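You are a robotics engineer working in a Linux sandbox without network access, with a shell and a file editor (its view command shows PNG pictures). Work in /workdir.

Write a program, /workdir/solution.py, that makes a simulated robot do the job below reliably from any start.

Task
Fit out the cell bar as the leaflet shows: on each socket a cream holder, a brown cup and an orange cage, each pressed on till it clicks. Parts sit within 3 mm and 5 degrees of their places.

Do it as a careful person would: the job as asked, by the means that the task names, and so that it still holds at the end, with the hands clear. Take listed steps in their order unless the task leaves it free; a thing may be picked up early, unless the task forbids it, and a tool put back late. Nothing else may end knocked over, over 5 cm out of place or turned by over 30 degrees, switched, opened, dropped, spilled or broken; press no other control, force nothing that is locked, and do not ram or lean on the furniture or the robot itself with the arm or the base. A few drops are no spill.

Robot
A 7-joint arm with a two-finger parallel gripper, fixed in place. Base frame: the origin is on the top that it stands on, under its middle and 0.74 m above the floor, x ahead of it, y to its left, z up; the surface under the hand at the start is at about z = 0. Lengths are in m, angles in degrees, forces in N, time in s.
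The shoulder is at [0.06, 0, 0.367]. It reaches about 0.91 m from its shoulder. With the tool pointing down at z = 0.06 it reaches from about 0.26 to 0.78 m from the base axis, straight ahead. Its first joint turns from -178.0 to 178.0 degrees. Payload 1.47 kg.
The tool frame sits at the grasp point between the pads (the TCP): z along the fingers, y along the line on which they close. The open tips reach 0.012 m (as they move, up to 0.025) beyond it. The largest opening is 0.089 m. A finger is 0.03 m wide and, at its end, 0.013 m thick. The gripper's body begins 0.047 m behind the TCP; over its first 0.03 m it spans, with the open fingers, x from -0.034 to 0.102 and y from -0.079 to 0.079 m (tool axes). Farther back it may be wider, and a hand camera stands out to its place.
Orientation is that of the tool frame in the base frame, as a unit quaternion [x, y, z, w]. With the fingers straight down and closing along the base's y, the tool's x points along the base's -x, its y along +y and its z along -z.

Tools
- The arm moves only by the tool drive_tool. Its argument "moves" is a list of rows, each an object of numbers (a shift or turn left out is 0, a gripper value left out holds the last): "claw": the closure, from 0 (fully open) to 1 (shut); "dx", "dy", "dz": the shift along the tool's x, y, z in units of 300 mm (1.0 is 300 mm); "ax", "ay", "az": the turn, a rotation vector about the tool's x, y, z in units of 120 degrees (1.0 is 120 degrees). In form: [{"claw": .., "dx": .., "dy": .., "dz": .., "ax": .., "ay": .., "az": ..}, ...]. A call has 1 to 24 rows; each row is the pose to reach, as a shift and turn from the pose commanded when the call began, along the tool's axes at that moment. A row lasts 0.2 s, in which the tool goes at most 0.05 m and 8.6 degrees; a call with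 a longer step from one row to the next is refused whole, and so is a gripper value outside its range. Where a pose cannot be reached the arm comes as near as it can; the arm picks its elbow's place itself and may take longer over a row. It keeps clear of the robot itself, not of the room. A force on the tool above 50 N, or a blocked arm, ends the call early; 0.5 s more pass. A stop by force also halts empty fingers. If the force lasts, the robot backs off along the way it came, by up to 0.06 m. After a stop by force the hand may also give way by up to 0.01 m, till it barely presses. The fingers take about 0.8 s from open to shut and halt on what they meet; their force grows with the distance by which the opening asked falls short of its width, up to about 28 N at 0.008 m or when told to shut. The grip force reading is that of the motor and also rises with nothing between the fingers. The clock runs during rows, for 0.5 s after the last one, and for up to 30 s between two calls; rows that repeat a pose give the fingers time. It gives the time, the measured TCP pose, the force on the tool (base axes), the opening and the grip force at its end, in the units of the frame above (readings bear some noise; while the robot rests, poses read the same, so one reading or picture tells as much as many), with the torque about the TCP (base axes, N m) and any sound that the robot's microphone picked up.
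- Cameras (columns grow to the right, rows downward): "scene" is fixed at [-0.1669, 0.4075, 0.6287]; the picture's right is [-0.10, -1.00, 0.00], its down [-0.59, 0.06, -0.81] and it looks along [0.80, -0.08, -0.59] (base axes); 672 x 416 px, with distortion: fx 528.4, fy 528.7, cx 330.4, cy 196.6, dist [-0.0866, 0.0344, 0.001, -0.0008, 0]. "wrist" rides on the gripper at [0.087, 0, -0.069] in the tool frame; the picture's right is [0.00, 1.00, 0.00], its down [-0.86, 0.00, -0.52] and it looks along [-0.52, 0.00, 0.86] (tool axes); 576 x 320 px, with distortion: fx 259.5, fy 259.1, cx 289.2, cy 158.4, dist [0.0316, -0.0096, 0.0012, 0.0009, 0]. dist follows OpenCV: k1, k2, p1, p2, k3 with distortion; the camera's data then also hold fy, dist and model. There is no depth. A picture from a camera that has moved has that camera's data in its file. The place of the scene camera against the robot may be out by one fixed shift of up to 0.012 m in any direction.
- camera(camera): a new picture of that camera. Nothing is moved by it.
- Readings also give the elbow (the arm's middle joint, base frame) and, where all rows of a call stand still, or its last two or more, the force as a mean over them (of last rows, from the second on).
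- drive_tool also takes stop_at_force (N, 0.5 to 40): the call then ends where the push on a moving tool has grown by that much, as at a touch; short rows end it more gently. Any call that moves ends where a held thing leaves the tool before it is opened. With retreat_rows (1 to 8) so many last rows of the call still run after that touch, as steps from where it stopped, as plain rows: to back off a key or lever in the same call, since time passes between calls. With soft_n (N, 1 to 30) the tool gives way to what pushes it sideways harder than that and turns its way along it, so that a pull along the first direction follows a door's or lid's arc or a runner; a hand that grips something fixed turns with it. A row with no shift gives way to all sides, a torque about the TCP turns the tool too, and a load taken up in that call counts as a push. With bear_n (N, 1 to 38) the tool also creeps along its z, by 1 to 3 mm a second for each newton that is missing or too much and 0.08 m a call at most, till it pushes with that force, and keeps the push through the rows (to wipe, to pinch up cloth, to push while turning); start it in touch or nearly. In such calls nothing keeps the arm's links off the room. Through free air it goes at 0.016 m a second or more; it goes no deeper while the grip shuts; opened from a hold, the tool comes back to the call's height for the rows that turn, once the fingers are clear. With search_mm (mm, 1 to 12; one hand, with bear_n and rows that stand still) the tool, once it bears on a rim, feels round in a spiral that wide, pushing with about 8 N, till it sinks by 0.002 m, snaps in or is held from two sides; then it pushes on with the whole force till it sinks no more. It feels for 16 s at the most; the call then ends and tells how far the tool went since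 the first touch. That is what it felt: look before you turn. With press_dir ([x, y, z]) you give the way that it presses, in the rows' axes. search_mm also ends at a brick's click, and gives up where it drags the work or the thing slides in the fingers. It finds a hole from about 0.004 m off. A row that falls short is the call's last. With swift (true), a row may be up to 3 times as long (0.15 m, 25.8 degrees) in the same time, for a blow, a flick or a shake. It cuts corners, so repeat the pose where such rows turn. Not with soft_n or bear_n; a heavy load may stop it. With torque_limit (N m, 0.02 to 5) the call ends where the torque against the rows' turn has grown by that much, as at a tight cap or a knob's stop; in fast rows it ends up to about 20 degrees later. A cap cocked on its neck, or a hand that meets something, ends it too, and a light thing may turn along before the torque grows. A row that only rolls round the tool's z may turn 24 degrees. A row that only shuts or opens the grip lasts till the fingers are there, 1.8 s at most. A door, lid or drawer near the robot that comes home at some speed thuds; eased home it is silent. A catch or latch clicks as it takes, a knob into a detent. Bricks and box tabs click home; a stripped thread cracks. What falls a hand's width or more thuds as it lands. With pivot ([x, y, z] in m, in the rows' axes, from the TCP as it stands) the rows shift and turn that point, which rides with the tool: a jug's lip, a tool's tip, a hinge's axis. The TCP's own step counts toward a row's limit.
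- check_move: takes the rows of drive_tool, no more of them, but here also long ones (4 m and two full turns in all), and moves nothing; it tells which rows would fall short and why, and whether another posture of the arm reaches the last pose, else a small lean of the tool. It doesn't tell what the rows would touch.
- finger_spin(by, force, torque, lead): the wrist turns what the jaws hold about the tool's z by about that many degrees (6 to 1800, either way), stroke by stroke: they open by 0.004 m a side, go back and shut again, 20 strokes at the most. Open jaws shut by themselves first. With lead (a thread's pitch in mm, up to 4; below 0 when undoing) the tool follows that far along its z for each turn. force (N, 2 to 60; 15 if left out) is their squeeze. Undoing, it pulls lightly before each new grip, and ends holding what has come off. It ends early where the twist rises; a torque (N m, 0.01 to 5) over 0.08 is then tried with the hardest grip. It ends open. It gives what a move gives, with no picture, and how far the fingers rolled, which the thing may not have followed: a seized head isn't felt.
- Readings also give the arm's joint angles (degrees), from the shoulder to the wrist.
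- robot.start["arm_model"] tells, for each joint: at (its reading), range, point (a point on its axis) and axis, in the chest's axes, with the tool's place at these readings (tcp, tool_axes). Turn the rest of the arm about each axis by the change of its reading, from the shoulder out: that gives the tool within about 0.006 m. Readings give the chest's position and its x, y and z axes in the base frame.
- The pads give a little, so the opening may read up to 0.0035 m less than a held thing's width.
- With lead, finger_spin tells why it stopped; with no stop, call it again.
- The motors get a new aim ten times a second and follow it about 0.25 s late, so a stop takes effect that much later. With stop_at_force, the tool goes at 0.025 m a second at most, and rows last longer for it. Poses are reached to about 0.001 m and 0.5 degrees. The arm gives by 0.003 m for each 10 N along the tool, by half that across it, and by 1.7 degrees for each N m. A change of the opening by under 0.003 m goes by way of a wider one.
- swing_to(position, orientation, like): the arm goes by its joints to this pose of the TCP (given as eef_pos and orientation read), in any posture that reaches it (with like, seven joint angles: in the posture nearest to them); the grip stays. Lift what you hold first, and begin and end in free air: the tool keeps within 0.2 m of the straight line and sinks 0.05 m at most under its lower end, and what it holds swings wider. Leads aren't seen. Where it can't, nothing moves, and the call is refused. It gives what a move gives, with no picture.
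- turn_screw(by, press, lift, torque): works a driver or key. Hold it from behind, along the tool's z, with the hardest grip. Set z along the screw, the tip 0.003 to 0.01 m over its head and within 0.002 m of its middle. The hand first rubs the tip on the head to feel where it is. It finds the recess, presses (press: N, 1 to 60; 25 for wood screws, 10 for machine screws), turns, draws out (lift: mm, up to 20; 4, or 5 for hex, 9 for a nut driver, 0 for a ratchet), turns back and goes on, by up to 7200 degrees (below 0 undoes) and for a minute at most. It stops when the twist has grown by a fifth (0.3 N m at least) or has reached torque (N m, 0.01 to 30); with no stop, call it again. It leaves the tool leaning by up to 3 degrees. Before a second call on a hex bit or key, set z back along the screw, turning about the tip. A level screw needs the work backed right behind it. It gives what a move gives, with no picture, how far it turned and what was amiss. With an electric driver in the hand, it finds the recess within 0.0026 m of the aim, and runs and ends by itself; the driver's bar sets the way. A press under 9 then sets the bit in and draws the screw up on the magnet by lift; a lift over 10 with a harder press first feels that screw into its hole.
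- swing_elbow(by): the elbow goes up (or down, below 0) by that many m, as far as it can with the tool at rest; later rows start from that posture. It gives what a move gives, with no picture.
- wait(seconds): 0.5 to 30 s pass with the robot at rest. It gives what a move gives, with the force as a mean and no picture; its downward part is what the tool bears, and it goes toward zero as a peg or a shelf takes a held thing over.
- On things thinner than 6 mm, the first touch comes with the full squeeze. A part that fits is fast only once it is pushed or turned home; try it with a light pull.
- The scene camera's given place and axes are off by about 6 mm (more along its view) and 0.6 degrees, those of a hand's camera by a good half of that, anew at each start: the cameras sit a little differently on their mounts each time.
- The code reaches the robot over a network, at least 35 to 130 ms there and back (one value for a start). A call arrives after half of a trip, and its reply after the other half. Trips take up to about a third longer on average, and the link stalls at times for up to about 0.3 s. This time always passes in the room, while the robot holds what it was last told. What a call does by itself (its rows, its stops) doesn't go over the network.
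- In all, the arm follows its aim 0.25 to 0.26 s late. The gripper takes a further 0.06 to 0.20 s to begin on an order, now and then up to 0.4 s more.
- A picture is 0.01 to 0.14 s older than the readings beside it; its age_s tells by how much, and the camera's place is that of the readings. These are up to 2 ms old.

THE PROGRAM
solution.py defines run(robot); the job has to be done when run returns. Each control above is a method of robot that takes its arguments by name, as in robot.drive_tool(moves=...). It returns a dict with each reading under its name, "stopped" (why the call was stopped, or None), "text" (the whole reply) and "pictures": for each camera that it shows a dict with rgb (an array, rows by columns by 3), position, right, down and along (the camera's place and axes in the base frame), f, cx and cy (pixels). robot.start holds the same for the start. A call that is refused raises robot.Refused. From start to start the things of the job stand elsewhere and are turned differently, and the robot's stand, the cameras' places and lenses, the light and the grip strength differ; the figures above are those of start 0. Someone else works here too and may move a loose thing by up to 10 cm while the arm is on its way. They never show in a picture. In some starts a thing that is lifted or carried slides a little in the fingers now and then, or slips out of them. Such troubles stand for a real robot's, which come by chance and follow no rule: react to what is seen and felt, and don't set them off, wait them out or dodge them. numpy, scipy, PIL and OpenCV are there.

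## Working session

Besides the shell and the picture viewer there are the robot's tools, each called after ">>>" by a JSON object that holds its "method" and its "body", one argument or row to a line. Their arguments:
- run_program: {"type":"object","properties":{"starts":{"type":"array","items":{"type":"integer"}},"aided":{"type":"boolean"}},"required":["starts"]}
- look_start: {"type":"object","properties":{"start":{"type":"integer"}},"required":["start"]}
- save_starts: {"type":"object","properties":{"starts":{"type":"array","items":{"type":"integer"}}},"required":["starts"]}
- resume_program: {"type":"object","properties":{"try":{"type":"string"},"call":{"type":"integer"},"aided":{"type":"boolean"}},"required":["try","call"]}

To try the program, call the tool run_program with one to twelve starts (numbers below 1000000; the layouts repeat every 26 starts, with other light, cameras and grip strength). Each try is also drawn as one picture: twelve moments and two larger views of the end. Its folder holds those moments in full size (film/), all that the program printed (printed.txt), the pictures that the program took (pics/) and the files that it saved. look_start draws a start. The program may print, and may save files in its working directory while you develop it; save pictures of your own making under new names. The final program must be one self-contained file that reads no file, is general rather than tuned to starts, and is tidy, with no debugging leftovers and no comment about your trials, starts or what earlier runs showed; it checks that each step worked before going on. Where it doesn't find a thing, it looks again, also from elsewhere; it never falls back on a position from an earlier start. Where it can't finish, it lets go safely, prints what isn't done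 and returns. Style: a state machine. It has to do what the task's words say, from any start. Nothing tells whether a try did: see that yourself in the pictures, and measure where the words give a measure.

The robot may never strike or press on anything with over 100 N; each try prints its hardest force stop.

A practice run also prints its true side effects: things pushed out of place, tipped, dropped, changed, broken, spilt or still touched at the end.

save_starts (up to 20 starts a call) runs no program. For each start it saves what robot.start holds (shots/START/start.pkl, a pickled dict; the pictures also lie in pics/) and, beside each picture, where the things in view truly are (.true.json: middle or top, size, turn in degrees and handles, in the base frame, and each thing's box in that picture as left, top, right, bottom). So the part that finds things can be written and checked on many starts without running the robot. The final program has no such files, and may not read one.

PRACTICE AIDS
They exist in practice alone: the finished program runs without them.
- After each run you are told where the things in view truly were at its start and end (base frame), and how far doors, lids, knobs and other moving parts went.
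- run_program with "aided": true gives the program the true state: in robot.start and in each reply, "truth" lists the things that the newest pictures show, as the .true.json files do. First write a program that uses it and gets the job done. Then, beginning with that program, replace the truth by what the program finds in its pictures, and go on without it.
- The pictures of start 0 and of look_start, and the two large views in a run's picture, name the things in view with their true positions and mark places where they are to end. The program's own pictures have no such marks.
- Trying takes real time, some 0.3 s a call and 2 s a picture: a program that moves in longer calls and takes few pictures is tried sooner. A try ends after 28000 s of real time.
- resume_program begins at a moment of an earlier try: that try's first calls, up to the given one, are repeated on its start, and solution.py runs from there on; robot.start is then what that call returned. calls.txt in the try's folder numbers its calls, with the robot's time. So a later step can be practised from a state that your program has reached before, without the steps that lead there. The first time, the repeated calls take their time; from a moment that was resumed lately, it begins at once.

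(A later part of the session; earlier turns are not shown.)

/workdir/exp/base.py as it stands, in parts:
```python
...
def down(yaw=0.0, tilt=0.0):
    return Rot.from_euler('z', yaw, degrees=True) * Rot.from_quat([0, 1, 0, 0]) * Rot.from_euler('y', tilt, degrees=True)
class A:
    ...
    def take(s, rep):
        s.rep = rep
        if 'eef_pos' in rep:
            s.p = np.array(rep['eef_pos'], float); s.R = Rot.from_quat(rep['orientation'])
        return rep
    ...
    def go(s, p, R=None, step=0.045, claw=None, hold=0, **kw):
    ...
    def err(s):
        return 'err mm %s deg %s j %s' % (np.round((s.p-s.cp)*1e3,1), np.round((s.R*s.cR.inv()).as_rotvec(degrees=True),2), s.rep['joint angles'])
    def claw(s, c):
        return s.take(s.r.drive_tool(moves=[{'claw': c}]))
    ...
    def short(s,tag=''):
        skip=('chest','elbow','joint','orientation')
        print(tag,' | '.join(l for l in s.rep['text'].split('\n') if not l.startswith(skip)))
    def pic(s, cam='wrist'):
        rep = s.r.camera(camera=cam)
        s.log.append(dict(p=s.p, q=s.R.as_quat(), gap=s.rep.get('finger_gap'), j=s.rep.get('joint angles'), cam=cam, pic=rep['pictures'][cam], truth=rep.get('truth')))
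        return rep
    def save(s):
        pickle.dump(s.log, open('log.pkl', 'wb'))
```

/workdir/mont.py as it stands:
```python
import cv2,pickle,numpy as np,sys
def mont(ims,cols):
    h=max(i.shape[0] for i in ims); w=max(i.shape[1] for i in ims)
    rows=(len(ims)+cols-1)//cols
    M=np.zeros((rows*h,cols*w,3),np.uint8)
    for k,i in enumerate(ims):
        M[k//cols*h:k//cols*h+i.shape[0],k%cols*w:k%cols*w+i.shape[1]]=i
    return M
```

>>> {"method": "run_program", "body": {
  "starts": [0],
  "aided": true
}}

```text
start 0: the program ran to its end; ended at 81 s after 78 calls; force stops 0; side effects: none; picture: runs/004_start0/film.png
truly, at the start (base frame, m): cup holder middle [0.545, 0.38, 0.008], turned -24.0 degrees; cell cup middle [0.585, 0.393, 0.008], turned 147.0 degrees; queen cage middle [0.468, 0.134, 0.034], turned 178.0 degrees; cup holder middle [0.549, 0.428, 0.008], turned -23.0 degrees; cell cup middle [0.586, 0.333, 0.008], turned -85.0 degrees; queen cage middle [0.639, 0.41, 0.034], turned 154.0 degrees; cup holder middle [0.708, 0.154, 0.008], turned 67.0 degrees; cell cup middle [0.37, 0.38, 0.008], turned -106.0 degrees; queen cage middle [0.709, 0.233, 0.034], turned -163.0 degrees; cup holder middle [0.412, 0.351, 0.008], turned 153.0 degrees; cell cup middle [0.337, 0.17, 0.008], turned 132.0 degrees; queen cage middle [0.402, 0.225, 0.034], turned -94.0 degrees; cup holder middle [0.31, 0.398, 0.008], turned -125.0 degrees; cell cup middle [0.468, 0.358, 0.008], turned 25.0 degrees; queen cage middle [0.38, 0.141, 0.034], turned -126.0 degrees
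truly, at the end (base frame, m): cup holder middle [0.545, 0.38, 0.008], turned -24.0 degrees; queen cage middle [0.468, 0.134, 0.034], turned 178.0 degrees; cup holder middle [0.549, 0.428, 0.008], turned -23.0 degrees; queen cage middle [0.639, 0.41, 0.034], turned 154.0 degrees; cup holder middle [0.708, 0.154, 0.008], turned 67.0 degrees; cell cup middle [0.37, 0.38, 0.008], turned -106.0 degrees; cup holder middle [0.412, 0.351, 0.008], turned 153.0 degrees; cell cup middle [0.337, 0.17, 0.008], turned 132.0 degrees; queen cage middle [0.402, 0.225, 0.034], turned -94.0 degrees; cup holder middle [0.31, 0.398, 0.008], turned -125.0 degrees; cell cup middle [0.468, 0.358, 0.008], turned 25.0 degrees; queen cage middle [0.38, 0.141, 0.034], turned -126.0 degrees
3  0.2 -0.1] deg [0. 0. 0.] j [76.3, 25.8
1 -0.5 [ 0.7 -0.3 -0.1] err mm [-0.3  0.7 -0.1] deg [0. 0. 0.] j [76.3, 25.8
1 1 [ 0.7 -0.3 -0.1] err mm [-0.3 -0.3 -0.1] deg [0. 0. 0.] j [76.3, 25.8
1 1 [ 0.7  1.1 -0.1] err mm [-0.3  0.1 -0.1] deg [0. 0. 0.] j [76.3, 25.9
2 0.5 [ 0.6  1.1 -0.2] err mm [-0.4  0.1 -0.7] deg [0. 0. 0.] j [76.3, 25.9
2 0.5 [0.7 1.  1.1] err mm [-0.3  0.   0.1] deg [0. 0. 0.] j [76.4, 25.8
2 0.5 [0.7 0.9 1. ] err mm [-0.3 -0.1 -0.5] deg [0. 0. 0.] j [76.4, 25.8
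2 0.5 [0.7 0.8 1.7] err mm [-0.3 -0.2 -0.3] deg [0. 0. 0.] j [76.4, 25.7
2 -0.5 [0.7 0.8 1.7] err mm [-0.3 -0.2  0.2] deg [0. 0. 0.] j [76.4, 25.7
2 -0.5 [0.6 0.9 0.4] err mm [-0.4 -0.1 -0.6] deg [0. 0. 0.] j [76.3, 25.9
2 -0.5 [0.7 0.9 0.5] err mm [-0.3 -0.1  0. ] deg [0. 0. 0.] j [76.3, 25.9
2 -0.5 [ 1.   1.7 -0.8] err mm [ 0.   0.7 -0.8] deg [0. 0. 0.] j [76.2, 26.1
2 -0.5 [ 1.   1.8 -0.7] err mm [ 0.   0.8 -0.2] deg [0. 0. 0.] j [76.2, 26.1
2 -0.5 [ 1.   1.7 -0.7] err mm [0.  0.7 0.3] deg [0. 0. 0.] j [76.2, 26.1, -
2 1 [ 0.7  1.  -0.1] err mm [-0.3  0.  -0.1] deg [0. 0. 0.] j [76.2, 25.9
2 1 [0.6 0.8 1.2] err mm [-0.4 -0.2  0.2] deg [0. 0. 0.] j [76.3, 25.7
err mm [-0.4  0.5 -1.4] deg [0.   0.11 0.  ] j [50.9, 45.8, -28.6, 110.7, 38.5, 33.5, -3.6]
touch t: 70.5 | eef_pos: [0.55, 0.1995, 0.0245] | force: [0.2, -1.6, 0.6] | wrist_torque: [-0.01, -0.01, 0.02] | finger_gap: 0.0001 | grasp_force: 20.8 | stopped in row 10: the force on the tool changed by as much as was asked; the commanded pose now lies on the row's line, as far along as the tool got
 t: 71.7 | eef_pos: [0.5499, 0.1986, 0.0245] | force: [-0.6, -0.2, -0.4] | mean force: [0.09, -0.14, 0.39] | wrist_torque: [0.02, 0.01, 0.03] | finger_gap: 0.0001 | grasp_force: 20.9
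err mm [1.3 1.4 1.7] deg [ 0.    0.   -0.11] j [56.9, 31.5, -37.2, 112.9, 26.9, 44.4, 4.1]
err mm [ 1.6  0.6 -0.5] deg [ 0.    0.11 -0.11] j [78.8, 32.7, -23.2, 133.5, 38.4, 20.1, 22.4]
touch t: 78.5 | eef_pos: [0.3302, 0.3306, 0.0244] | force: [0.3, -0.1, 0.7] | wrist_torque: [0.03, 0.01, -0.01] | finger_gap: 0.0001 | grasp_force: 20.8 | stopped in row 11: the force on the tool changed by as much as was asked; the commanded pose now lies on the row's line, as far along as the tool got
 t: 79.6 | eef_pos: [0.3302, 0.3306, 0.0244] | force: [0.2, 0.5, 0.7] | mean force: [-0.34, 0.03, 0.41] | wrist_torque: [0.04, 0.0, 0.0] | finger_gap: 0.0001 | grasp_force: 20.8
err mm [2.2 1.2 1.4] deg [ 0.11 -0.11  0.  ] j [91.8, 13.6, -40.3, 137.1, 16.1, 33.4, 38.8]
```

```bash
cd /workdir; head -48 runs/004_start0/printed.txt | cut -c1-170
```

```text
(0.45, 0.29, 0.2) 0 err mm [-1.3  0.   1.3] deg [0.   0.23 0.  ] j [38.8, 12.8, -2.2, 123.2, 0.9, 44.1, -143.9]
     err mm [-1.7  0.1  1.6] deg [0. 0. 0.] j [38.9, 12.6, -2.2, 123.4, 0.7, 43.9, -143.7]
(0.5, 0.29, 0.13) 0 err mm [-1.3 -0.1  1.8] deg [0.   0.11 0.  ] j [35.4, 27.2, -2.0, 115.4, 1.5, 37.5, -147.6]
     err mm [-1.4  0.   2.3] deg [0. 0. 0.] j [35.4, 27.1, -2.0, 115.5, 1.5, 37.4, -147.5]
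(0.5, 0.3, 0.13) -90 err mm [0.  0.3 0. ] deg [-0.16  0.16 -0.16] j [53.3, 30.2, -20.0, 113.1, 15.8, 39.4, -66.3]
     err mm [0.2 0.3 0.3] deg [-0.08  0.24 -0.  ] j [53.3, 30.2, -20.0, 113.2, 15.8, 39.4, -66.5]
(0.45, 0.25, 0.11) -90 err mm [-0.2  1.3 -0.1] deg [-0.    0.16 -0.  ] j [53.6, 23.0, -19.9, 129.5, 15.6, 29.7, -68.5]
     err mm [ 0.1  1.2 -0.2] deg [-0.08  0.24 -0.  ] j [53.6, 23.1, -19.9, 129.4, 15.6, 29.9, -68.4]
(0.45, 0.3, 0.2) -180 err mm [-0.6  0.1  0. ] deg [ 0.11 -0.34 -0.34] j [75.7, 17.8, -39.6, 121.8, 15.9, 45.1, 26.5]
     err mm [-0.2 -0.3 -0.2] deg [ 0.11 -0.23 -0.11] j [75.6, 17.8, -39.5, 121.8, 15.9, 45.1, 26.3]
(0.4, 0.29, 0.1) -180 err mm [-0.9  0.2  1.7] deg [ 0.    0.   -0.23] j [75.0, 24.7, -32.3, 132.6, 27.5, 29.0, 20.8]
     err mm [-1.3  0.4  2. ] deg [ 0.11  0.   -0.11] j [75.1, 24.6, -32.3, 132.7, 27.5, 28.9, 20.8]
(0.5, 0.33, 0.1) -180 err mm [-1.6 -0.6  0.7] deg [ 0.    0.   -0.11] j [64.9, 39.2, -30.0, 108.4, 29.4, 40.2, 17.6]
     err mm [-2.3 -0.6  0.3] deg [ 0.11  0.   -0.23] j [65.0, 39.1, -30.0, 108.6, 29.5, 40.1, 17.6]
(0.5, 0.27, 0.12) -270 err mm [0.5 0.4 0.3] deg [ 0.   -0.16 -0.  ] j [77.4, 39.7, -48.7, 115.3, 43.1, 44.5, 92.7]
     err mm [0.6 0.4 0.2] deg [ 0.   -0.16  0.16] j [77.4, 39.8, -48.6, 115.3, 43.0, 44.5, 92.6]
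(0.42, 0.33, 0.2) -270 err mm [ 1.7 -2.1 -1.9] deg [ 0.08  0.08 -0.08] j [100.1, 27.1, -61.5, 121.2, 31.8, 49.7, 109.7]
     err mm [ 1.5 -1.8 -2.1] deg [ 0.08  0.08 -0.  ] j [100.0, 27.1, -61.4, 121.2, 31.8, 49.8, 109.6]
err mm [-0.4 -0.3 -0.1] deg [0.   0.   0.11] j [75.0, 25.2, -38.3, 122.5, 24.3, 39.8, 20.2]
  w err mm [-0.4 -0.4  0. ] deg [0. 0. 0.] j [75.1, 25.1, -38.3, 122.6, 24.4, 39.8, 20.4]
  w err mm [-0.5 -0.4  0. ] deg [0. 0. 0.] j [75.1, 25.1, -38.3, 122.6, 24.4, 39.8, 20.4]
  w err mm [-0.5 -0.4  0. ] deg [0. 0. 0.] j [75.1, 25.1, -38.3, 122.6, 24.4, 39.8, 20.4]
0 0.5 [-0.4  0.4 -0.2] err mm [-0.9  0.4 -0.2] deg [0. 0. 0.] j [75.1, 25.3
0 0.5 [ 0.6  0.5 -0.3] err mm [-0.4  0.5 -0.3] deg [0. 0. 0.] j [74.9, 25.4
0 0.5 [ 1.6  0.2 -0.2] err mm [ 0.1  0.2 -0.2] deg [0. 0. 0.] j [74.8, 25.5
0 0.5 [ 1.6  0.3 -0.2] err mm [-0.4  0.3 -0.2] deg [0. 0. 0.] j [74.8, 25.5
0 -0.5 [ 1.6  0.2 -0.2] err mm [ 0.1  0.2 -0.2] deg [0. 0. 0.] j [74.8, 25.5
0 -0.5 [ 0.7  0.7 -0.4] err mm [-0.3  0.7 -0.4] deg [0. 0. 0.] j [74.9, 25.4
0 -0.5 [ 0.7  0.7 -0.3] err mm [ 0.2  0.7 -0.3] deg [0. 0. 0.] j [74.9, 25.4
0 -0.5 [ 0.7  0.6 -0.4] err mm [ 0.7  0.6 -0.4] deg [0. 0. 0.] j [74.9, 25.4
0 -0.5 [-0.5  0.   0. ] err mm [0. 0. 0.] deg [0. 0. 0.] j [75.1, 25.2, -38.
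0 -0.5 [-0.3  0.   0.1] err mm [0.7 0.  0.1] deg [0. 0. 0.] j [75.0, 25.2, -
0 1 [ 0.7 -0.4  0. ] err mm [ 0.7 -0.4  0. ] deg [0. 0. 0.] j [74.9, 25.3
0 1 [ 0.8 -0.3  0. ] err mm [-0.2 -0.3  0. ] deg [0. 0. 0.] j [74.9, 25.3
1 0.5 [0.8 0.8 0.5] err mm [-0.2  0.3  0.5] deg [0. 0. 0.] j [74.9, 25.4
1 0.5 [0.9 0.8 0.5] err mm [-0.1 -0.2  0.5] deg [0. 0. 0.] j [74.9, 25.4
1 0.5 [0.8 0.8 0.5] err mm [-0.2 -0.7  0.5] deg [0. 0. 0.] j [74.9, 25.4
1 0.5 [0.9 1.8 0. ] err mm [-0.1 -0.2  0. ] deg [0. 0. 0.] j [74.9, 25.5
1 -0.5 [0.9 1.8 0. ] err mm [-0.1  0.3  0. ] deg [0. 0. 0.] j [74.9, 25.5
1 -0.5 [0.8 0.8 0.1] err mm [-0.2 -0.2  0.1] deg [0. 0. 0.] j [76.4, 25.9
1 -0.5 [0.8 0.8 0. ] err mm [-0.2  0.3  0. ] deg [0. 0. 0.] j [76.3, 25.9
1 -0.5 [ 0.8 -0.4 -0.1] err mm [-0.2 -0.4 -0.1] deg [0. 0. 0.] j [76.3, 25.8
1 -0.5 [ 0.7 -0.3 -0.1] err mm [-0.3  0.2 -0.1] deg [0. 0. 0.] j [76.3, 25.8
1 -0.5 [ 0.7 -0.3 -0.1] err mm [-0.3  0.7 -0.1] deg [0. 0. 0.] j [76.3, 25.8
1 1 [ 0.7 -0.3 -0.1] err mm [-0.3 -0.3 -0.1] deg [0. 0. 0.] j [76.3, 25.8
1 1 [ 0.7  1.1 -0.1] err mm [-0.3  0.1 -0.1] deg [0. 0. 0.] j [76.3, 25.9
2 0.5 [ 0.6  1.1 -0.2] err mm [-0.4  0.1 -0.7] deg [0. 0. 0.] j [76.3, 25.9
2 0.5 [0.7 1.  1.1] err mm [-0.3  0.   0.1] deg [0. 0. 0.] j [76.4, 25.8
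```

```bash
cd /workdir; python3 -c "
from mont import *
L=pickle.load(open('runs/004_start0/log.pkl','rb'))
cv2.imwrite('v/a.png',mont([l['pic']['rgb'][:,:,::-1] for l in L],3))
from scipy.spatial.transform import Rotation as Rot
np.set_printoptions(precision=4,suppress=True)
for l in L:
    R=Rot.from_quat(l['q']); c=l['pic']
    print(R.inv().apply(c['position']-l['p']), R.inv().apply(c['along']), R.inv().apply(c['right']), c['position'])
print(L[0]['truth'][0])
"
```

```text
[ 0.0866 -0.0004 -0.0698] [-0.5166  0.      0.8562] [0.0007 1.     0.0003] [0.3617 0.2897 0.2714]
[ 0.0867 -0.0001 -0.0696] [-0.5169  0.0001  0.8561] [0.0003 1.     0.0001] [0.4119 0.2899 0.2019]
[ 0.0864  0.0003 -0.0695] [-0.5173  0.0009  0.8558] [ 0.0006  1.     -0.0007] [0.5008 0.3868 0.1997]
[ 0.0867  0.0004 -0.0695] [-0.5174  0.0011  0.8557] [ 0.0006  1.     -0.001 ] [0.4508 0.338  0.1792]
[ 0.0874  0.0003 -0.0697] [-0.5174  0.0003  0.8557] [ 0.0006  1.     -0.0001] [0.5369 0.2991 0.2698]
[ 0.0872  0.0003 -0.0694] [-0.5173  0.0014  0.8557] [ 0.0005  1.     -0.0015] [0.4859 0.2898 0.1714]
[ 0.087   0.0003 -0.0694] [-0.5173  0.0023  0.8558] [ 0.0023  1.     -0.0012] [0.5847 0.3286 0.1697]
[ 0.0872 -0.0003 -0.0695] [-0.5173  0.0002  0.8558] [0.0009 1.     0.0005] [0.501  0.1832 0.1897]
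[ 0.0872 -0.0003 -0.0697] [-0.5168  0.0017  0.8561] [ 0.0009  1.     -0.0015] [0.4219 0.2409 0.2675]
{'name': 'cup holder', 'centre': [0.545, 0.38, 0.008], 'size': [0.019, 0.019, 0.016], 'yaw': -24.0, 'tilt': 0, 'foot_top_z': [0.0, 0.016]}
```

View /workdir/v/a.png

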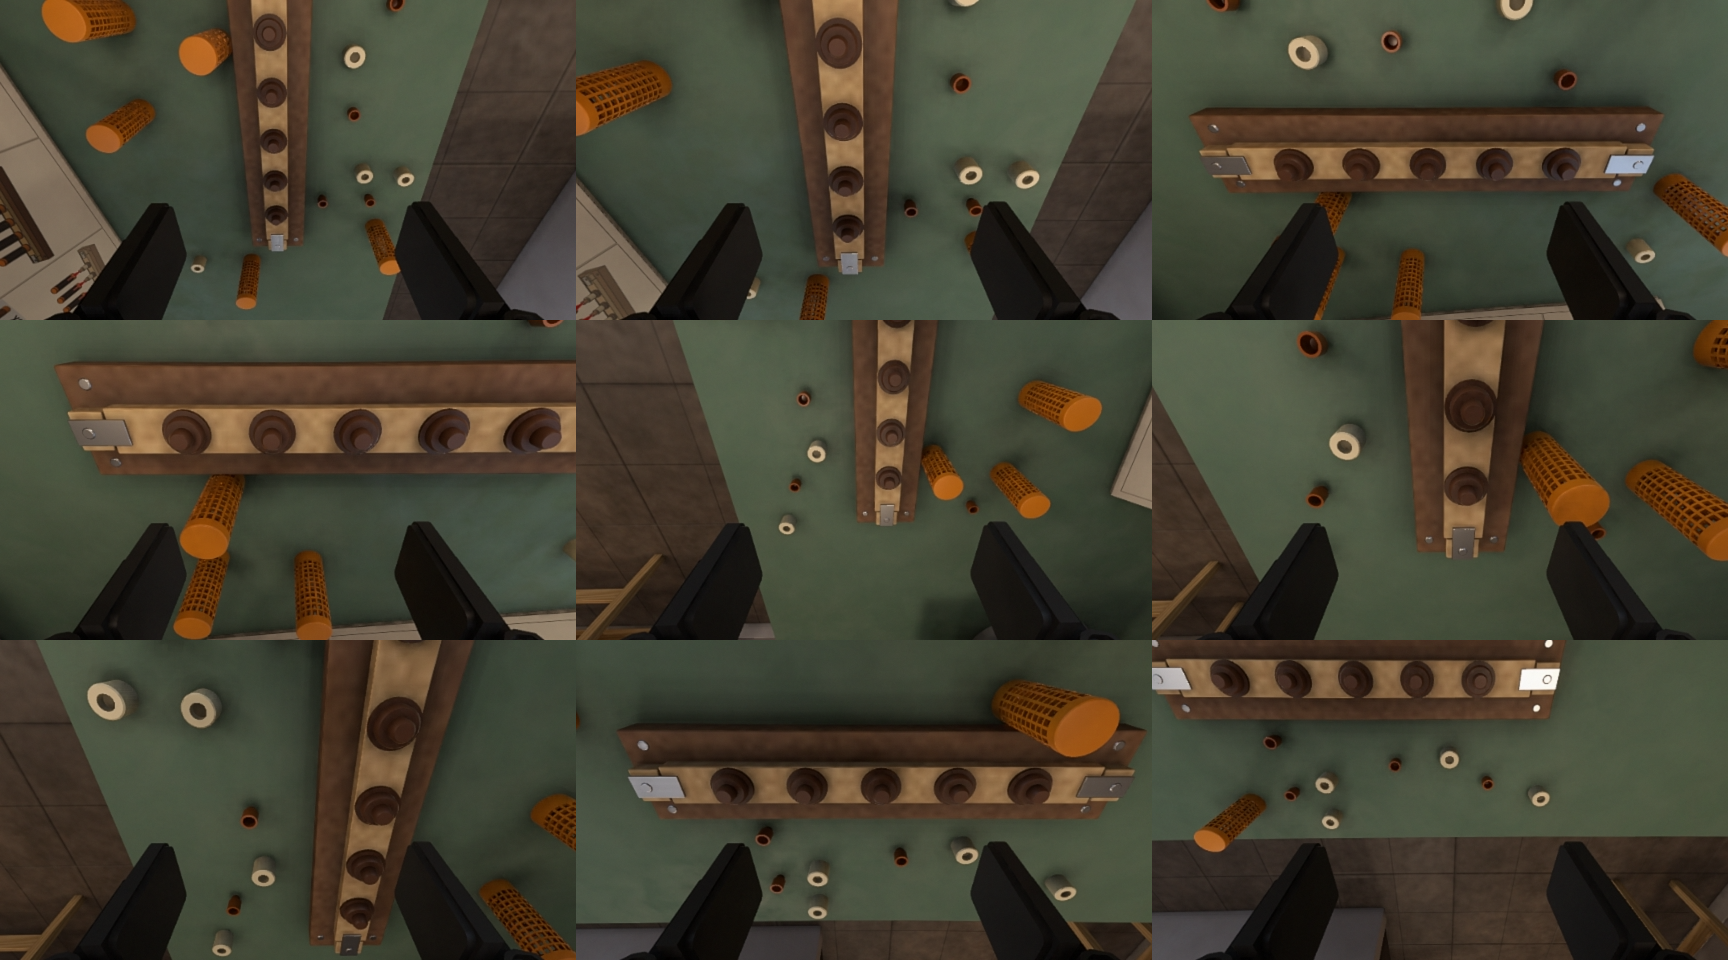

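```bash
cd /workdir; python3 -c "
from mont import *
L=pickle.load(open('runs/004_start0/log.pkl','rb'))
def crop(k,x,y,r=40,f=6):
    im=L[k]['pic']['rgb'][:,:,::-1]
    im=cv2.copyMakeBorder(im,r,r,r,r,0)[y:y+2*r,x:x+2*r]
    im=(255*(im/255.)**0.7).astype(np.uint8)
    return cv2.resize(im,None,fx=f,fy=f,interpolation=cv2.INTER_CUBIC)
ims=[crop(3,186,112),crop(3,358,112),crop(3,530,112),crop(5,318,88),crop(5,316,165),crop(5,170,30),crop(5,180,150),crop(6,240,240),crop(6,110,60),crop(6,358,272),crop(3,205,205),crop(7,470,75)]
cv2.imwrite('v/a.png',mont(ims,4))
"
```

```text
(no output)
```

View /workdir/v/a.png

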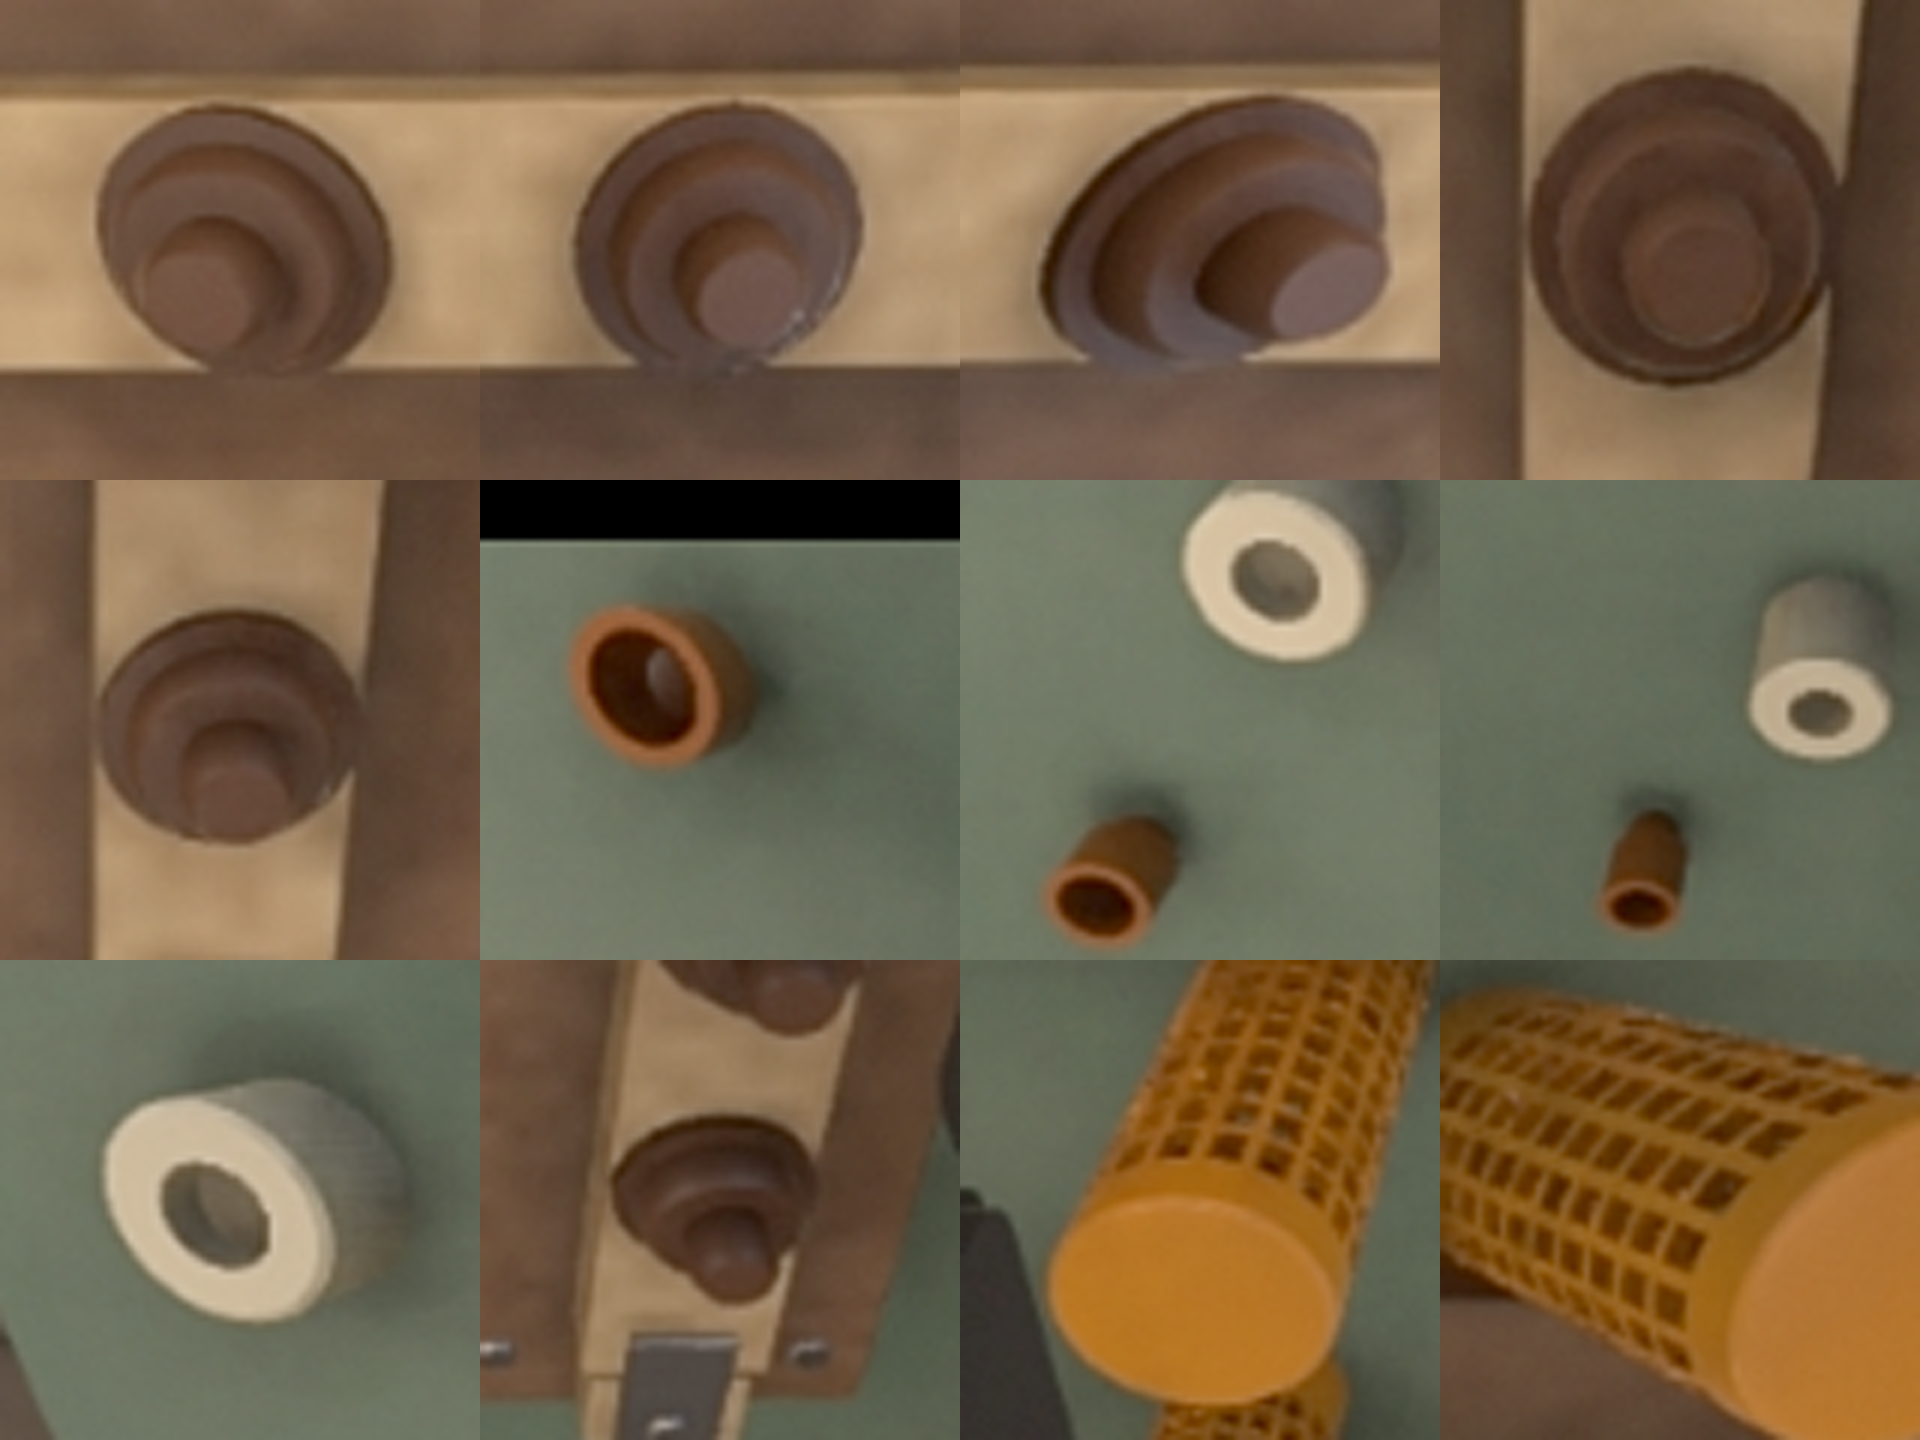

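```bash
cd /workdir; cat > vis0.py <<'E'
import numpy as np, cv2, pickle
from scipy.spatial.transform import Rotation as Rot
from scipy.optimize import least_squares
from scipy.ndimage import map_coordinates, gaussian_filter1d
np.set_printoptions(precision=4, suppress=True, linewidth=170)
class View:
    def __init__(s,pic):
        s.rgb=pic['rgb'].astype(np.float32); s.C0=np.array(pic['position'],float)
        A=np.array([pic['right'],pic['down'],pic['along']],float); u,_,vt=np.linalg.svd(A); s.A0=u@vt
        s.K=np.array([[pic['f'],0,pic['cx']],[0,pic.get('fy',pic['f']),pic['cy']],[0,0,1.]]); s.dist=np.array(pic['dist'],float)
        s.set(np.zeros(7))
    def set(s,d):
        s.C=s.C0+s.A0.T@d[:3]; s.A=Rot.from_rotvec(d[3:6]).as_matrix()@s.A0; s.fs=1+d[6]
    def proj(s,P):
        q=(np.asarray(P)-s.C)@s.A.T; x=q[...,0]/q[...,2]; y=q[...,1]/q[...,2]; r2=x*x+y*y
        k1,k2,p1,p2,k3=s.dist; g=1+r2*(k1+r2*(k2+r2*k3))
        xd=x*g+2*p1*x*y+p2*(r2+2*x*x); yd=y*g+p1*(r2+2*y*y)+2*p2*x*y
        return np.stack([xd*s.K[0,0]*s.fs+s.K[0,2],yd*s.K[1,1]*s.fs+s.K[1,2]],-1)
    def norm(s,uv):
        uv=np.asarray(uv,float).reshape(-1,1,2)
        return cv2.undistortPointsIter(uv,s.K,s.dist,None,None,(3,20,1e-9))[:,0]
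    def hitn(s,n,z):
        d=np.c_[n/s.fs,np.ones(len(n))]@s.A
        return s.C+d*((z-s.C[2])/d[:,2])[:,None]
    def hit(s,uv,z): return s.hitn(s.norm(uv),z)
    def samp(s,img,P):
        uv=s.proj(P); return map_coordinates(img,[uv[...,1],uv[...,0]],order=3,mode='nearest')
    def ortho(s,c,z,half,res):
        g=np.arange(-half,half+res/2,res); X,Y=np.meshgrid(g,-g)
        uv=s.proj(np.stack([c[0]+X,c[1]+Y,np.full_like(X,z)],-1)).astype(np.float32)
        return cv2.remap(s.rgb,uv[...,0],uv[...,1],cv2.INTER_CUBIC)
def edges(v,img,c,r,z,sign,span,n=48,angs=None):
    a=np.arange(n)*2*np.pi/n if angs is None else angs
    t=np.linspace(-span,span,41); u=np.c_[np.cos(a),np.sin(a)]
    P=np.dstack([c[0]+u[:,:1]*(r+t),c[1]+u[:,1:]*(r+t),np.full((len(a),len(t)),z)])
    pr=v.samp(img,P); g=sign*np.gradient(pr,axis=1)
    k=g[:,1:-1].argmax(1)+1; i=np.arange(len(a))
    d=(g[i,k-1]-g[i,k+1])/(2*(g[i,k-1]-2*g[i,k]+g[i,k+1])-1e-9)
    rr=r+t[k]+np.clip(d,-1,1)*(t[1]-t[0])
    uv=v.proj(np.c_[c[0]+u[:,0]*rr,c[1]+u[:,1]*rr,np.full(len(a),z)])
    ok=(k>1)&(k<len(t)-2)&(uv>2).all(1)&(uv[:,0]<v.rgb.shape[1]-3)&(uv[:,1]<v.rgb.shape[0]-3)
    return uv[ok],g[i,k][ok]
E
cat > ba0.py <<'E'
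from vis0 import *
import json
from mont import mont
L=pickle.load(open('runs/004_start0/log.pkl','rb'))
T=json.load(open('shots/0/pics/000_scene.true.json'))['things']
H=[t['centre'][:2] for t in T if t['name']=='cup holder']
V=[View(l['pic']) for l in L]
obs=[]
for vi,v in enumerate(V):
    lum=((v.rgb/255)**2.2).mean(2)
    for hi,h in enumerate(H):
        uv=v.proj([*h,.016])
        if not(15<uv[0]<560 and 15<uv[1]<305): continue
        o=v.ortho(h,.016,.02,.0005).mean(2)
        g=np.arange(-.011,.0111,.0005); X,Y=np.meshgrid(g,g); R=np.hypot(X,Y); tp=((R<.0095)&(R>.0045)).astype(np.float32)
        m=cv2.matchTemplate(o.astype(np.float32),tp,cv2.TM_CCOEFF_NORMED); _,mx,_,loc=cv2.minMaxLoc(m)
        c=np.array(h)+[(loc[0]-18)*.0005,-(loc[1]-18)*.0005]
        if mx<.85: continue
        print(vi,hi,round(mx,2),(c-h)*1e3)
        e,_=edges(v,lum,c,.0093,.016,-1,.002); obs.append((vi,hi,0,v.norm(e)))
        e,_=edges(v,lum,c,.0045,.016,1,.002); obs.append((vi,hi,1,v.norm(e)))
def res(x,freef):
    d=x[:7].copy()*[1,1,1,1,1,1,freef]
    for v in V: v.set(d)
    out=[]
    for vi,hi,k,n in obs:
        P=V[vi].hitn(n,.016)
        out.append((np.linalg.norm(P[:,:2]-x[9+2*hi:11+2*hi],axis=1)-x[7+k])*1e3)
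    return np.concatenate(out)
for ff in (1,0):
    x0=np.r_[np.zeros(7),.0093,.0045,np.ravel(H)]
    r=least_squares(res,x0,args=(ff,),loss='soft_l1',f_scale=.2,x_scale=1e-3)
    print(r.x[:3]*1e3,np.degrees(r.x[3:6]),r.x[6],r.x[7:9]*1e3,'rms',np.std(r.fun),'\n',(r.x[9:]-np.ravel(H))*1e3)
    res(r.x,ff)
    for vi,hi,k,n in obs:
        if k==0:
            P=V[vi].hitn(n,.016)[:,:2]
            q=least_squares(lambda c:(np.linalg.norm(P-c[:2],axis=1)-c[2])*1e3,[*H[hi],.009],loss='soft_l1',f_scale=.1)
            print('  ',vi,hi,np.round((q.x[:2]-r.x[9+2*hi:11+2*hi])*1e3,2),np.round(q.x[2]*1e3,2),np.round(np.std(q.fun),2),end=';')
    print()
np.save('cal0.npy',r.x[:7]*[1,1,1,1,1,1,0])
E
python3 ba0.py | tail -8
```

```text
8 3 0.93 [ 1. -5.]
8 4 0.92 [-1. -4.]
[-0.9747  4.1059  7.5955] [-0.2462 -0.4071 -0.2921] 0.0012854945265319514 [9.0656 4.7159] rms 0.31733740556877854 
 [-0.1342 -0.6437  0.3281 -0.1002  0.3549  0.0008 -0.0076 -0.519  -0.3154 -0.0153]
   0 0 [-0.33 -0.16] 9.04 0.18;   0 1 [-0.53 -0.15] 9.03 0.25;   0 2 [-0.35  0.19] 8.87 0.4;   0 3 [-0.15 -0.2 ] 9.09 0.15;   1 0 [0.05 0.2 ] 8.96 0.23;   1 1 [-0.14 -0.08] 9.19 0.32;   2 2 [-0.23  0.47] 9.3 0.41;   2 3 [0.42 0.16] 9.24 0.22;   4 3 [0.12 0.02] 9.18 0.14;   4 4 [ 0.29 -0.08] 9.23 0.23;   5 3 [ 0.3  -0.03] 9.2 0.29;   6 0 [ 0.32 -0.16] 9.1 0.26;   6 1 [ 0.11 -0.61] 9.25 0.4;   6 3 [ 0.54 -0.11] 9.27 0.26;   7 0 [ 0.27 -0.19] 8.94 0.17;   7 1 [ 0.36 -0.04] 9.15 0.42;   7 3 [0.33 0.05] 9.02 0.31;   7 4 [ 0.39 -0.35] 9.33 0.39;   8 0 [-0.04  0.07] 8.94 0.17;   8 1 [-0.21  0.07] 9.0 0.21;   8 3 [-0.01  0.07] 9.06 0.15;   8 4 [ 0.25 -0.2 ] 9.1 0.2;
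[-1.0297  4.0916  7.9041] [-0.2449 -0.4174 -0.2946] 0.05478629174856203 [9.0641 4.7162] rms 0.31802078958796914 
 [-0.134  -0.6512  0.3335 -0.0968  0.4385 -0.0617  0.0039 -0.5239 -0.3434  0.002 ]
   0 0 [-0.32 -0.13] 9.04 0.18;   0 1 [-0.53 -0.11] 9.03 0.25;   0 2 [-0.34  0.18] 8.87 0.4;   0 3 [-0.17 -0.21] 9.09 0.15;   1 0 [0.04 0.19] 8.96 0.23;   1 1 [-0.15 -0.1 ] 9.19 0.32;   2 2 [-0.25  0.49] 9.31 0.41;   2 3 [0.44 0.14] 9.24 0.22;   4 3 [0.12 0.03] 9.18 0.14;   4 4 [ 0.31 -0.07] 9.24 0.23;   5 3 [ 0.29 -0.04] 9.2 0.29;   6 0 [ 0.29 -0.16] 9.09 0.26;   6 1 [ 0.07 -0.68] 9.24 0.4;   6 3 [ 0.56 -0.09] 9.27 0.26;   7 0 [ 0.28 -0.2 ] 8.94 0.17;   7 1 [ 0.38 -0.04] 9.15 0.42;   7 3 [0.34 0.05] 9.02 0.31;   7 4 [ 0.38 -0.33] 9.34 0.39;   8 0 [-0.03  0.06] 8.94 0.17;   8 1 [-0.18  0.06] 9.01 0.21;   8 3 [-0.01  0.06] 9.06 0.15;   8 4 [ 0.25 -0.21] 9.1 0.2;
```

```bash
cd /workdir; cat > ba1.py <<'E'
from vis0 import *
from mont import mont
from scipy.optimize import minimize
L=pickle.load(open('runs/004_start0/log.pkl','rb'))
V=[View(l['pic']) for l in L]; d=np.load('cal0.npy')
for v in V: v.set(d)
def tri(obs):
    A=np.zeros((3,3));b=np.zeros(3)
    for vi,uv in obs:
        v=V[vi]; r=np.r_[v.norm(uv)[0],1]@v.A; r/=np.linalg.norm(r); M=np.eye(3)-np.outer(r,r); A+=M; b+=M@v.C
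    return np.linalg.solve(A,b)
def c2(x,y,u,w): return (x-40+(u%480+.5)/6-.5,y-40+(w%480+.5)/6-.5)
p0=tri([(3,c2(186,112,197,288)),(5,c2(316,165,237,795))]); print(p0)
p4=tri([(3,c2(530,112,1330,287)),(6,c2(358,272,0,0))]); 
print(V[3].hit(c2(530,112,1330,287),p0[2]), V[3].hit(c2(358,112,747,292),p0[2]))
p4=V[3].hit(c2(530,112,1330,287),p0[2])[0]
S=np.array([p0+(p4-p0)*k/4 for k in range(5)]); print(S)
G=[]
for v in V:
    g=np.log(v.rgb+5); G.append(g)
def score(S,r,z,side=0):
    tot=0;n=0
    a=np.arange(48)*2*np.pi/48; u=np.c_[np.cos(a),np.sin(a),0*a]
    for vi in (1,2,3,5,6,7):
        v=V[vi]
        for s in S:
            c=np.array([s[0],s[1],z]); uv=v.proj(c)
            if not(25<uv[0]<550 and 25<uv[1]<295): continue
            m=np.ones(48,bool)
            t=(v.C-c)[:2]; t/=np.linalg.norm(t)
            if side: m=side*(u[:,:2]@t)>0.2
            A=v.proj(c+u[m]*(r+.0003)); B=v.proj(c+u[m]*(r-.0003))
            f=lambda P:np.stack([map_coordinates(G[vi][...,k],[P[:,1],P[:,0]],order=1) for k in range(3)],1)
            tot+=np.sqrt(np.linalg.norm(f(A)-f(B),axis=1)).mean(); n+=1
    return tot/n
def mk(x): return np.array([x[:2]+(x[2:4]-x[:2])*k/4 for k in range(5)])
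x0=np.r_[S[0,:2],S[4,:2],.0045,p0[2]]*1e3
r=minimize(lambda x:-score(mk(x/1e3),x[4]/1e3,x[5]/1e3),x0,method='Nelder-Mead',options=dict(initial_simplex=np.vstack([x0,x0+np.eye(6)*.6]),maxfev=400))
print('peg top',r.x,r.fun); S=mk(r.x/1e3); print(S,np.linalg.norm(S[1]-S[0]))
np.save('S0.npy',S)
rs=np.arange(3,15,.25); zs=np.arange(20,52,.5)
ims=[]
for side in (1,-1):
    M=np.array([[score(S,r/1e3,z/1e3,side) for r in rs] for z in zs[::-1]])
    from scipy.ndimage import maximum_filter
    for i,j in zip(*np.where((M==maximum_filter(M,5))&(M>np.percentile(M,80)))): print(side,'z',zs[::-1][i],'r',rs[j],round(M[i,j],3))
E
python3 ba1.py
```

```text
[0.3892 0.2746 0.0397]
[[0.5938 0.274  0.0397]] [[0.4911 0.2741 0.0397]]
[[0.3892 0.2746 0.0397]
 [0.4404 0.2745 0.0397]
 [0.4915 0.2743 0.0397]
 [0.5427 0.2742 0.0397]
 [0.5938 0.274  0.0397]]
peg top [389.8689 273.9438 590.9256 274.017    5.0252  42.3115] -0.4677356779575348
[[0.3899 0.2739]
 [0.4401 0.274 ]
 [0.4904 0.274 ]
 [0.5407 0.274 ]
 [0.5909 0.274 ]] 0.050264170072063595
1 z 42.0 r 4.5 0.465
1 z 35.5 r 5.5 0.534
1 z 34.0 r 10.0 0.415
1 z 30.0 r 11.0 0.443
1 z 28.0 r 13.75 0.821
-1 z 47.5 r 3.5 0.309
-1 z 43.5 r 4.25 0.471
-1 z 42.0 r 5.25 0.483
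-1 z 35.5 r 10.25 0.445
-1 z 30.5 r 13.5 0.5
-1 z 30.0 r 6.0 0.308
-1 z 27.5 r 3.0 0.314
-1 z 26.0 r 5.75 0.297
-1 z 24.0 r 3.25 0.296
```

```bash
cd /workdir; cat > exp/e3.py <<'E'
def fine(a, p, tol=.0004, n=4):
    for k in range(n):
        e = np.asarray(p) - a.p
        if np.linalg.norm(e[:2]) < tol and abs(e[2])<.001: break
        a.go(a.cp + e, hold=1)
    print('fine', k, np.round((a.p - p) * 1e3, 1))
def tr(a,name):
    rep=a.pic()
    return [(t['centre'],t['tilt']) for t in rep['truth'] if t['name']==name and t['centre'][2]>(.04 if 'cage' in name else .012)]
def run(robot):
    a = A(robot)
    S=np.array([[0.3899,0.2739],[0.4401,0.274],[0.4904,0.274],[0.5407,0.274],[0.5909,0.274]])
    R=down(-90)
    rep=a.take(robot.swing_to(position=[.412,.3505,.15],orientation=list(R.as_quat()),like=[45,20,0,125,0,35,-45]))
    a.cp=np.array([.412,.3505,.15]); a.cR=R; a.short('swing'); print(a.err())
    for name,xy,zg,seat,c in (('cup holder',(.412,.3505),.0275,.035,.6),('cell cup',(.468,.358),.032,.046,.7),('queen cage',(.402,.225),.07,.030,.5)):
        a.go((*xy,.15),claw=c); a.go((*xy,zg+.02)); a.go((*xy,zg)); fine(a,(*xy,zg)); a.pic()
        a.claw(1); a.short('grip'); a.pic()
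        zg=a.p[2]
        a.go((*xy,.17)); a.short('lift'); print(tr(a,name))
        a.go((*S[2],.17)); z0=zg+seat+(.025 if 'cage' in name else .012)
        a.go((*S[2],z0+.02)); a.pic(); a.go((*S[2],z0)); fine(a,(*S[2],z0)); a.pic()
        for k in range(34):
            a.go(a.cp-[0,0,.001],hold=2)
            print('  %.1f %.1f'%((a.cp[2]-zg)*1e3,(a.p[2]-zg)*1e3),np.round((a.p[:2]-S[2])*1e3,1),a.rep.get('mean force'),[l for l in a.rep['text'].split('\n')[6:] if not l.startswith(('chest','elbow','joint','grasp'))])
            if a.rep['force'][2]>22: break
        print(tr(a,name))
        a.claw(c); a.short('open'); a.go(a.cp+[0,0,.1]); print(tr(a,name))
    a.save()
E
cat exp/base.py exp/e3.py > solution.py
```

```text
(no output)
```

>>> {"method": "run_program", "body": {
  "starts": [0],
  "aided": true
}}

```text
start 0: the program ran to its end; ended at 159 s after 150 calls; force stops 0; side effects: none; picture: runs/005_start0/film.png
truly, at the start (base frame, m): cup holder middle [0.545, 0.38, 0.008], turned -24.0 degrees; cell cup middle [0.585, 0.393, 0.008], turned 147.0 degrees; queen cage middle [0.468, 0.134, 0.034], turned 178.0 degrees; cup holder middle [0.549, 0.428, 0.008], turned -23.0 degrees; cell cup middle [0.586, 0.333, 0.008], turned -85.0 degrees; queen cage middle [0.639, 0.41, 0.034], turned 154.0 degrees; cup holder middle [0.708, 0.154, 0.008], turned 67.0 degrees; cell cup middle [0.37, 0.38, 0.008], turned -106.0 degrees; queen cage middle [0.709, 0.233, 0.034], turned -163.0 degrees; cup holder middle [0.412, 0.351, 0.008], turned 153.0 degrees; cell cup middle [0.337, 0.17, 0.008], turned 132.0 degrees; queen cage middle [0.402, 0.225, 0.034], turned -94.0 degrees; cup holder middle [0.31, 0.398, 0.008], turned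 -125.0 degrees; cell cup middle [0.468, 0.358, 0.008], turned 25.0 degrees; queen cage middle [0.38, 0.141, 0.034], turned -126.0 degrees
truly, at the end (base frame, m): cup holder middle [0.545, 0.38, 0.008], turned -24.0 degrees; cell cup middle [0.585, 0.393, 0.008], turned 147.0 degrees; queen cage middle [0.468, 0.134, 0.034], turned 178.0 degrees; cup holder middle [0.549, 0.428, 0.008], turned -23.0 degrees; cell cup middle [0.586, 0.333, 0.008], turned -85.0 degrees; queen cage middle [0.639, 0.41, 0.034], turned 154.0 degrees; cup holder middle [0.708, 0.154, 0.008], turned 67.0 degrees; cell cup middle [0.37, 0.38, 0.008], turned -106.0 degrees; queen cage middle [0.709, 0.233, 0.034], turned -163.0 degrees; cup holder middle [0.511, 0.284, 0.038], turned 103.0 degrees; cell cup middle [0.337, 0.17, 0.008], turned 132.0 degrees; queen cage middle [0.49, 0.275, 0.065], turned -96.0 degrees; cup holder middle [0.31, 0.398, 0.008], turned -125.0 degrees; cell cup middle [0.508, 0.33, 0.006], turned -68.0 degrees; queen cage middle [0.38, 0.141, 0.034], turned -126.0 degrees; cell bar leaflet middle [0.573, -0.059, 0.133], turned -172.0 degrees
8] ['finger_gap: 0.0267']
  51.5 52.1 [-0.4  0.1] [0.13, -0.04, -0.31] ['finger_gap: 0.0267']
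  50.5 51.0 [-0.5  0.4] [-0.06, 0.16, 0.06] ['finger_gap: 0.0267']
  49.5 49.9 [-0.5  0.5] [0.15, 0.33, -0.1] ['finger_gap: 0.0267']
  48.5 49.1 [-0.3  0.4] [0.2, 0.38, -0.09] ['finger_gap: 0.0267']
  47.5 48.0 [-0.6  0.2] [-0.15, 0.0, -0.33] ['finger_gap: 0.0267']
  46.5 46.8 [-0.5  0.4] [-0.06, -0.06, 0.08] ['finger_gap: 0.0267']
  45.5 45.6 [-0.5  0.5] [0.08, 0.41, -0.05] ['finger_gap: 0.0267']
  44.5 44.8 [-0.5  0.2] [-0.14, -0.12, 0.16] ['finger_gap: 0.0267']
  43.5 43.5 [-0.8  0.2] [0.03, 0.03, -0.01] ['finger_gap: 0.0267']
  42.5 42.0 [-0.4 -0.6] [0.2, -0.03, -0.1] ['finger_gap: 0.0267']
  41.5 42.1 [-0.3 -0.5] [-0.15, -0.16, 0.22] ['finger_gap: 0.0267']
  40.5 41.0 [-0.7 -0.8] [0.06, -0.12, -0.31] ['finger_gap: 0.0267']
  39.5 40.1 [-0.7  0.3] [0.13, 0.28, -0.02] ['finger_gap: 0.0267']
  38.5 38.8 [-0.5  0.1] [0.17, -0.14, -0.26] ['finger_gap: 0.0267']
  37.5 37.8 [-0.5  0.1] [0.1, 0.17, -0.18] ['finger_gap: 0.0267']
  36.5 36.4 [-0.3 -0.9] [0.27, 0.14, 0.01] ['finger_gap: 0.0267']
  35.5 35.5 [-0.4  0.5] [0.01, 0.05, -0.11] ['finger_gap: 0.0267']
  34.5 34.4 [-0.5  0.4] [0.27, -0.03, 0.2] ['finger_gap: 0.0267']
  33.5 33.5 [-1.   0.7] [1.32, 0.32, 0.48] ['finger_gap: 0.0267']
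  32.5 32.5 [-0.7  0.7] [1.04, 0.12, -0.11] ['finger_gap: 0.0267']
  31.5 31.8 [-0.6  0.8] [0.21, 0.05, 0.61] ['finger_gap: 0.0267']
  30.5 31.7 [-0.5  0.3] [0.18, 1.04, 1.8] ['finger_gap: 0.0267']
  29.5 30.7 [-0.5  0.7] [0.59, 2.11, 2.57] ['finger_gap: 0.0267', 'heard: snap']
  28.5 30.7 [-0.5  0.6] [-0.32, 1.99, 4.84] ['finger_gap: 0.0267']
  27.5 30.7 [-0.4  0.7] [-1.74, -0.35, 7.14] ['finger_gap: 0.0267']
  26.5 30.7 [-0.4  0.7] [-2.03, 0.02, 7.14] ['finger_gap: 0.0267']
  25.5 30.6 [-0.4  0.7] [-3.48, 0.05, 10.91] ['finger_gap: 0.0267']
  24.5 30.6 [-0.4  0.7] [-4.52, -0.63, 13.23] ['finger_gap: 0.0267']
  23.5 30.6 [-0.4  0.7] [-4.44, -0.81, 13.49] ['finger_gap: 0.0267']
  22.5 30.6 [-0.4  0.7] [-4.56, -1.59, 16.57] ['finger_gap: 0.0267']
  21.5 30.6 [-0.4  0.6] [-4.52, -1.44, 16.54] ['finger_gap: 0.0267']
  20.5 30.6 [-0.4  0.7] [-6.17, -3.45, 19.43] ['finger_gap: 0.0267']
  19.5 29.8 [-0.3  1.2] [-6.84, -2.78, 21.3] ['finger_gap: 0.0267']
[([0.49, 0.275, 0.065], 0)]
open t: 157.4 | eef_pos: [0.49, 0.2751, 0.0995] | force: [-0.1, 0.1, 0.2] | mean force: [-0.04, 0.33, 0.17] | wrist_torque: [-0.01, -0.05, 0.0] | finger_gap: 0.0447 | grasp_force: 0.1
[([0.49, 0.275, 0.065], 0)]
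```

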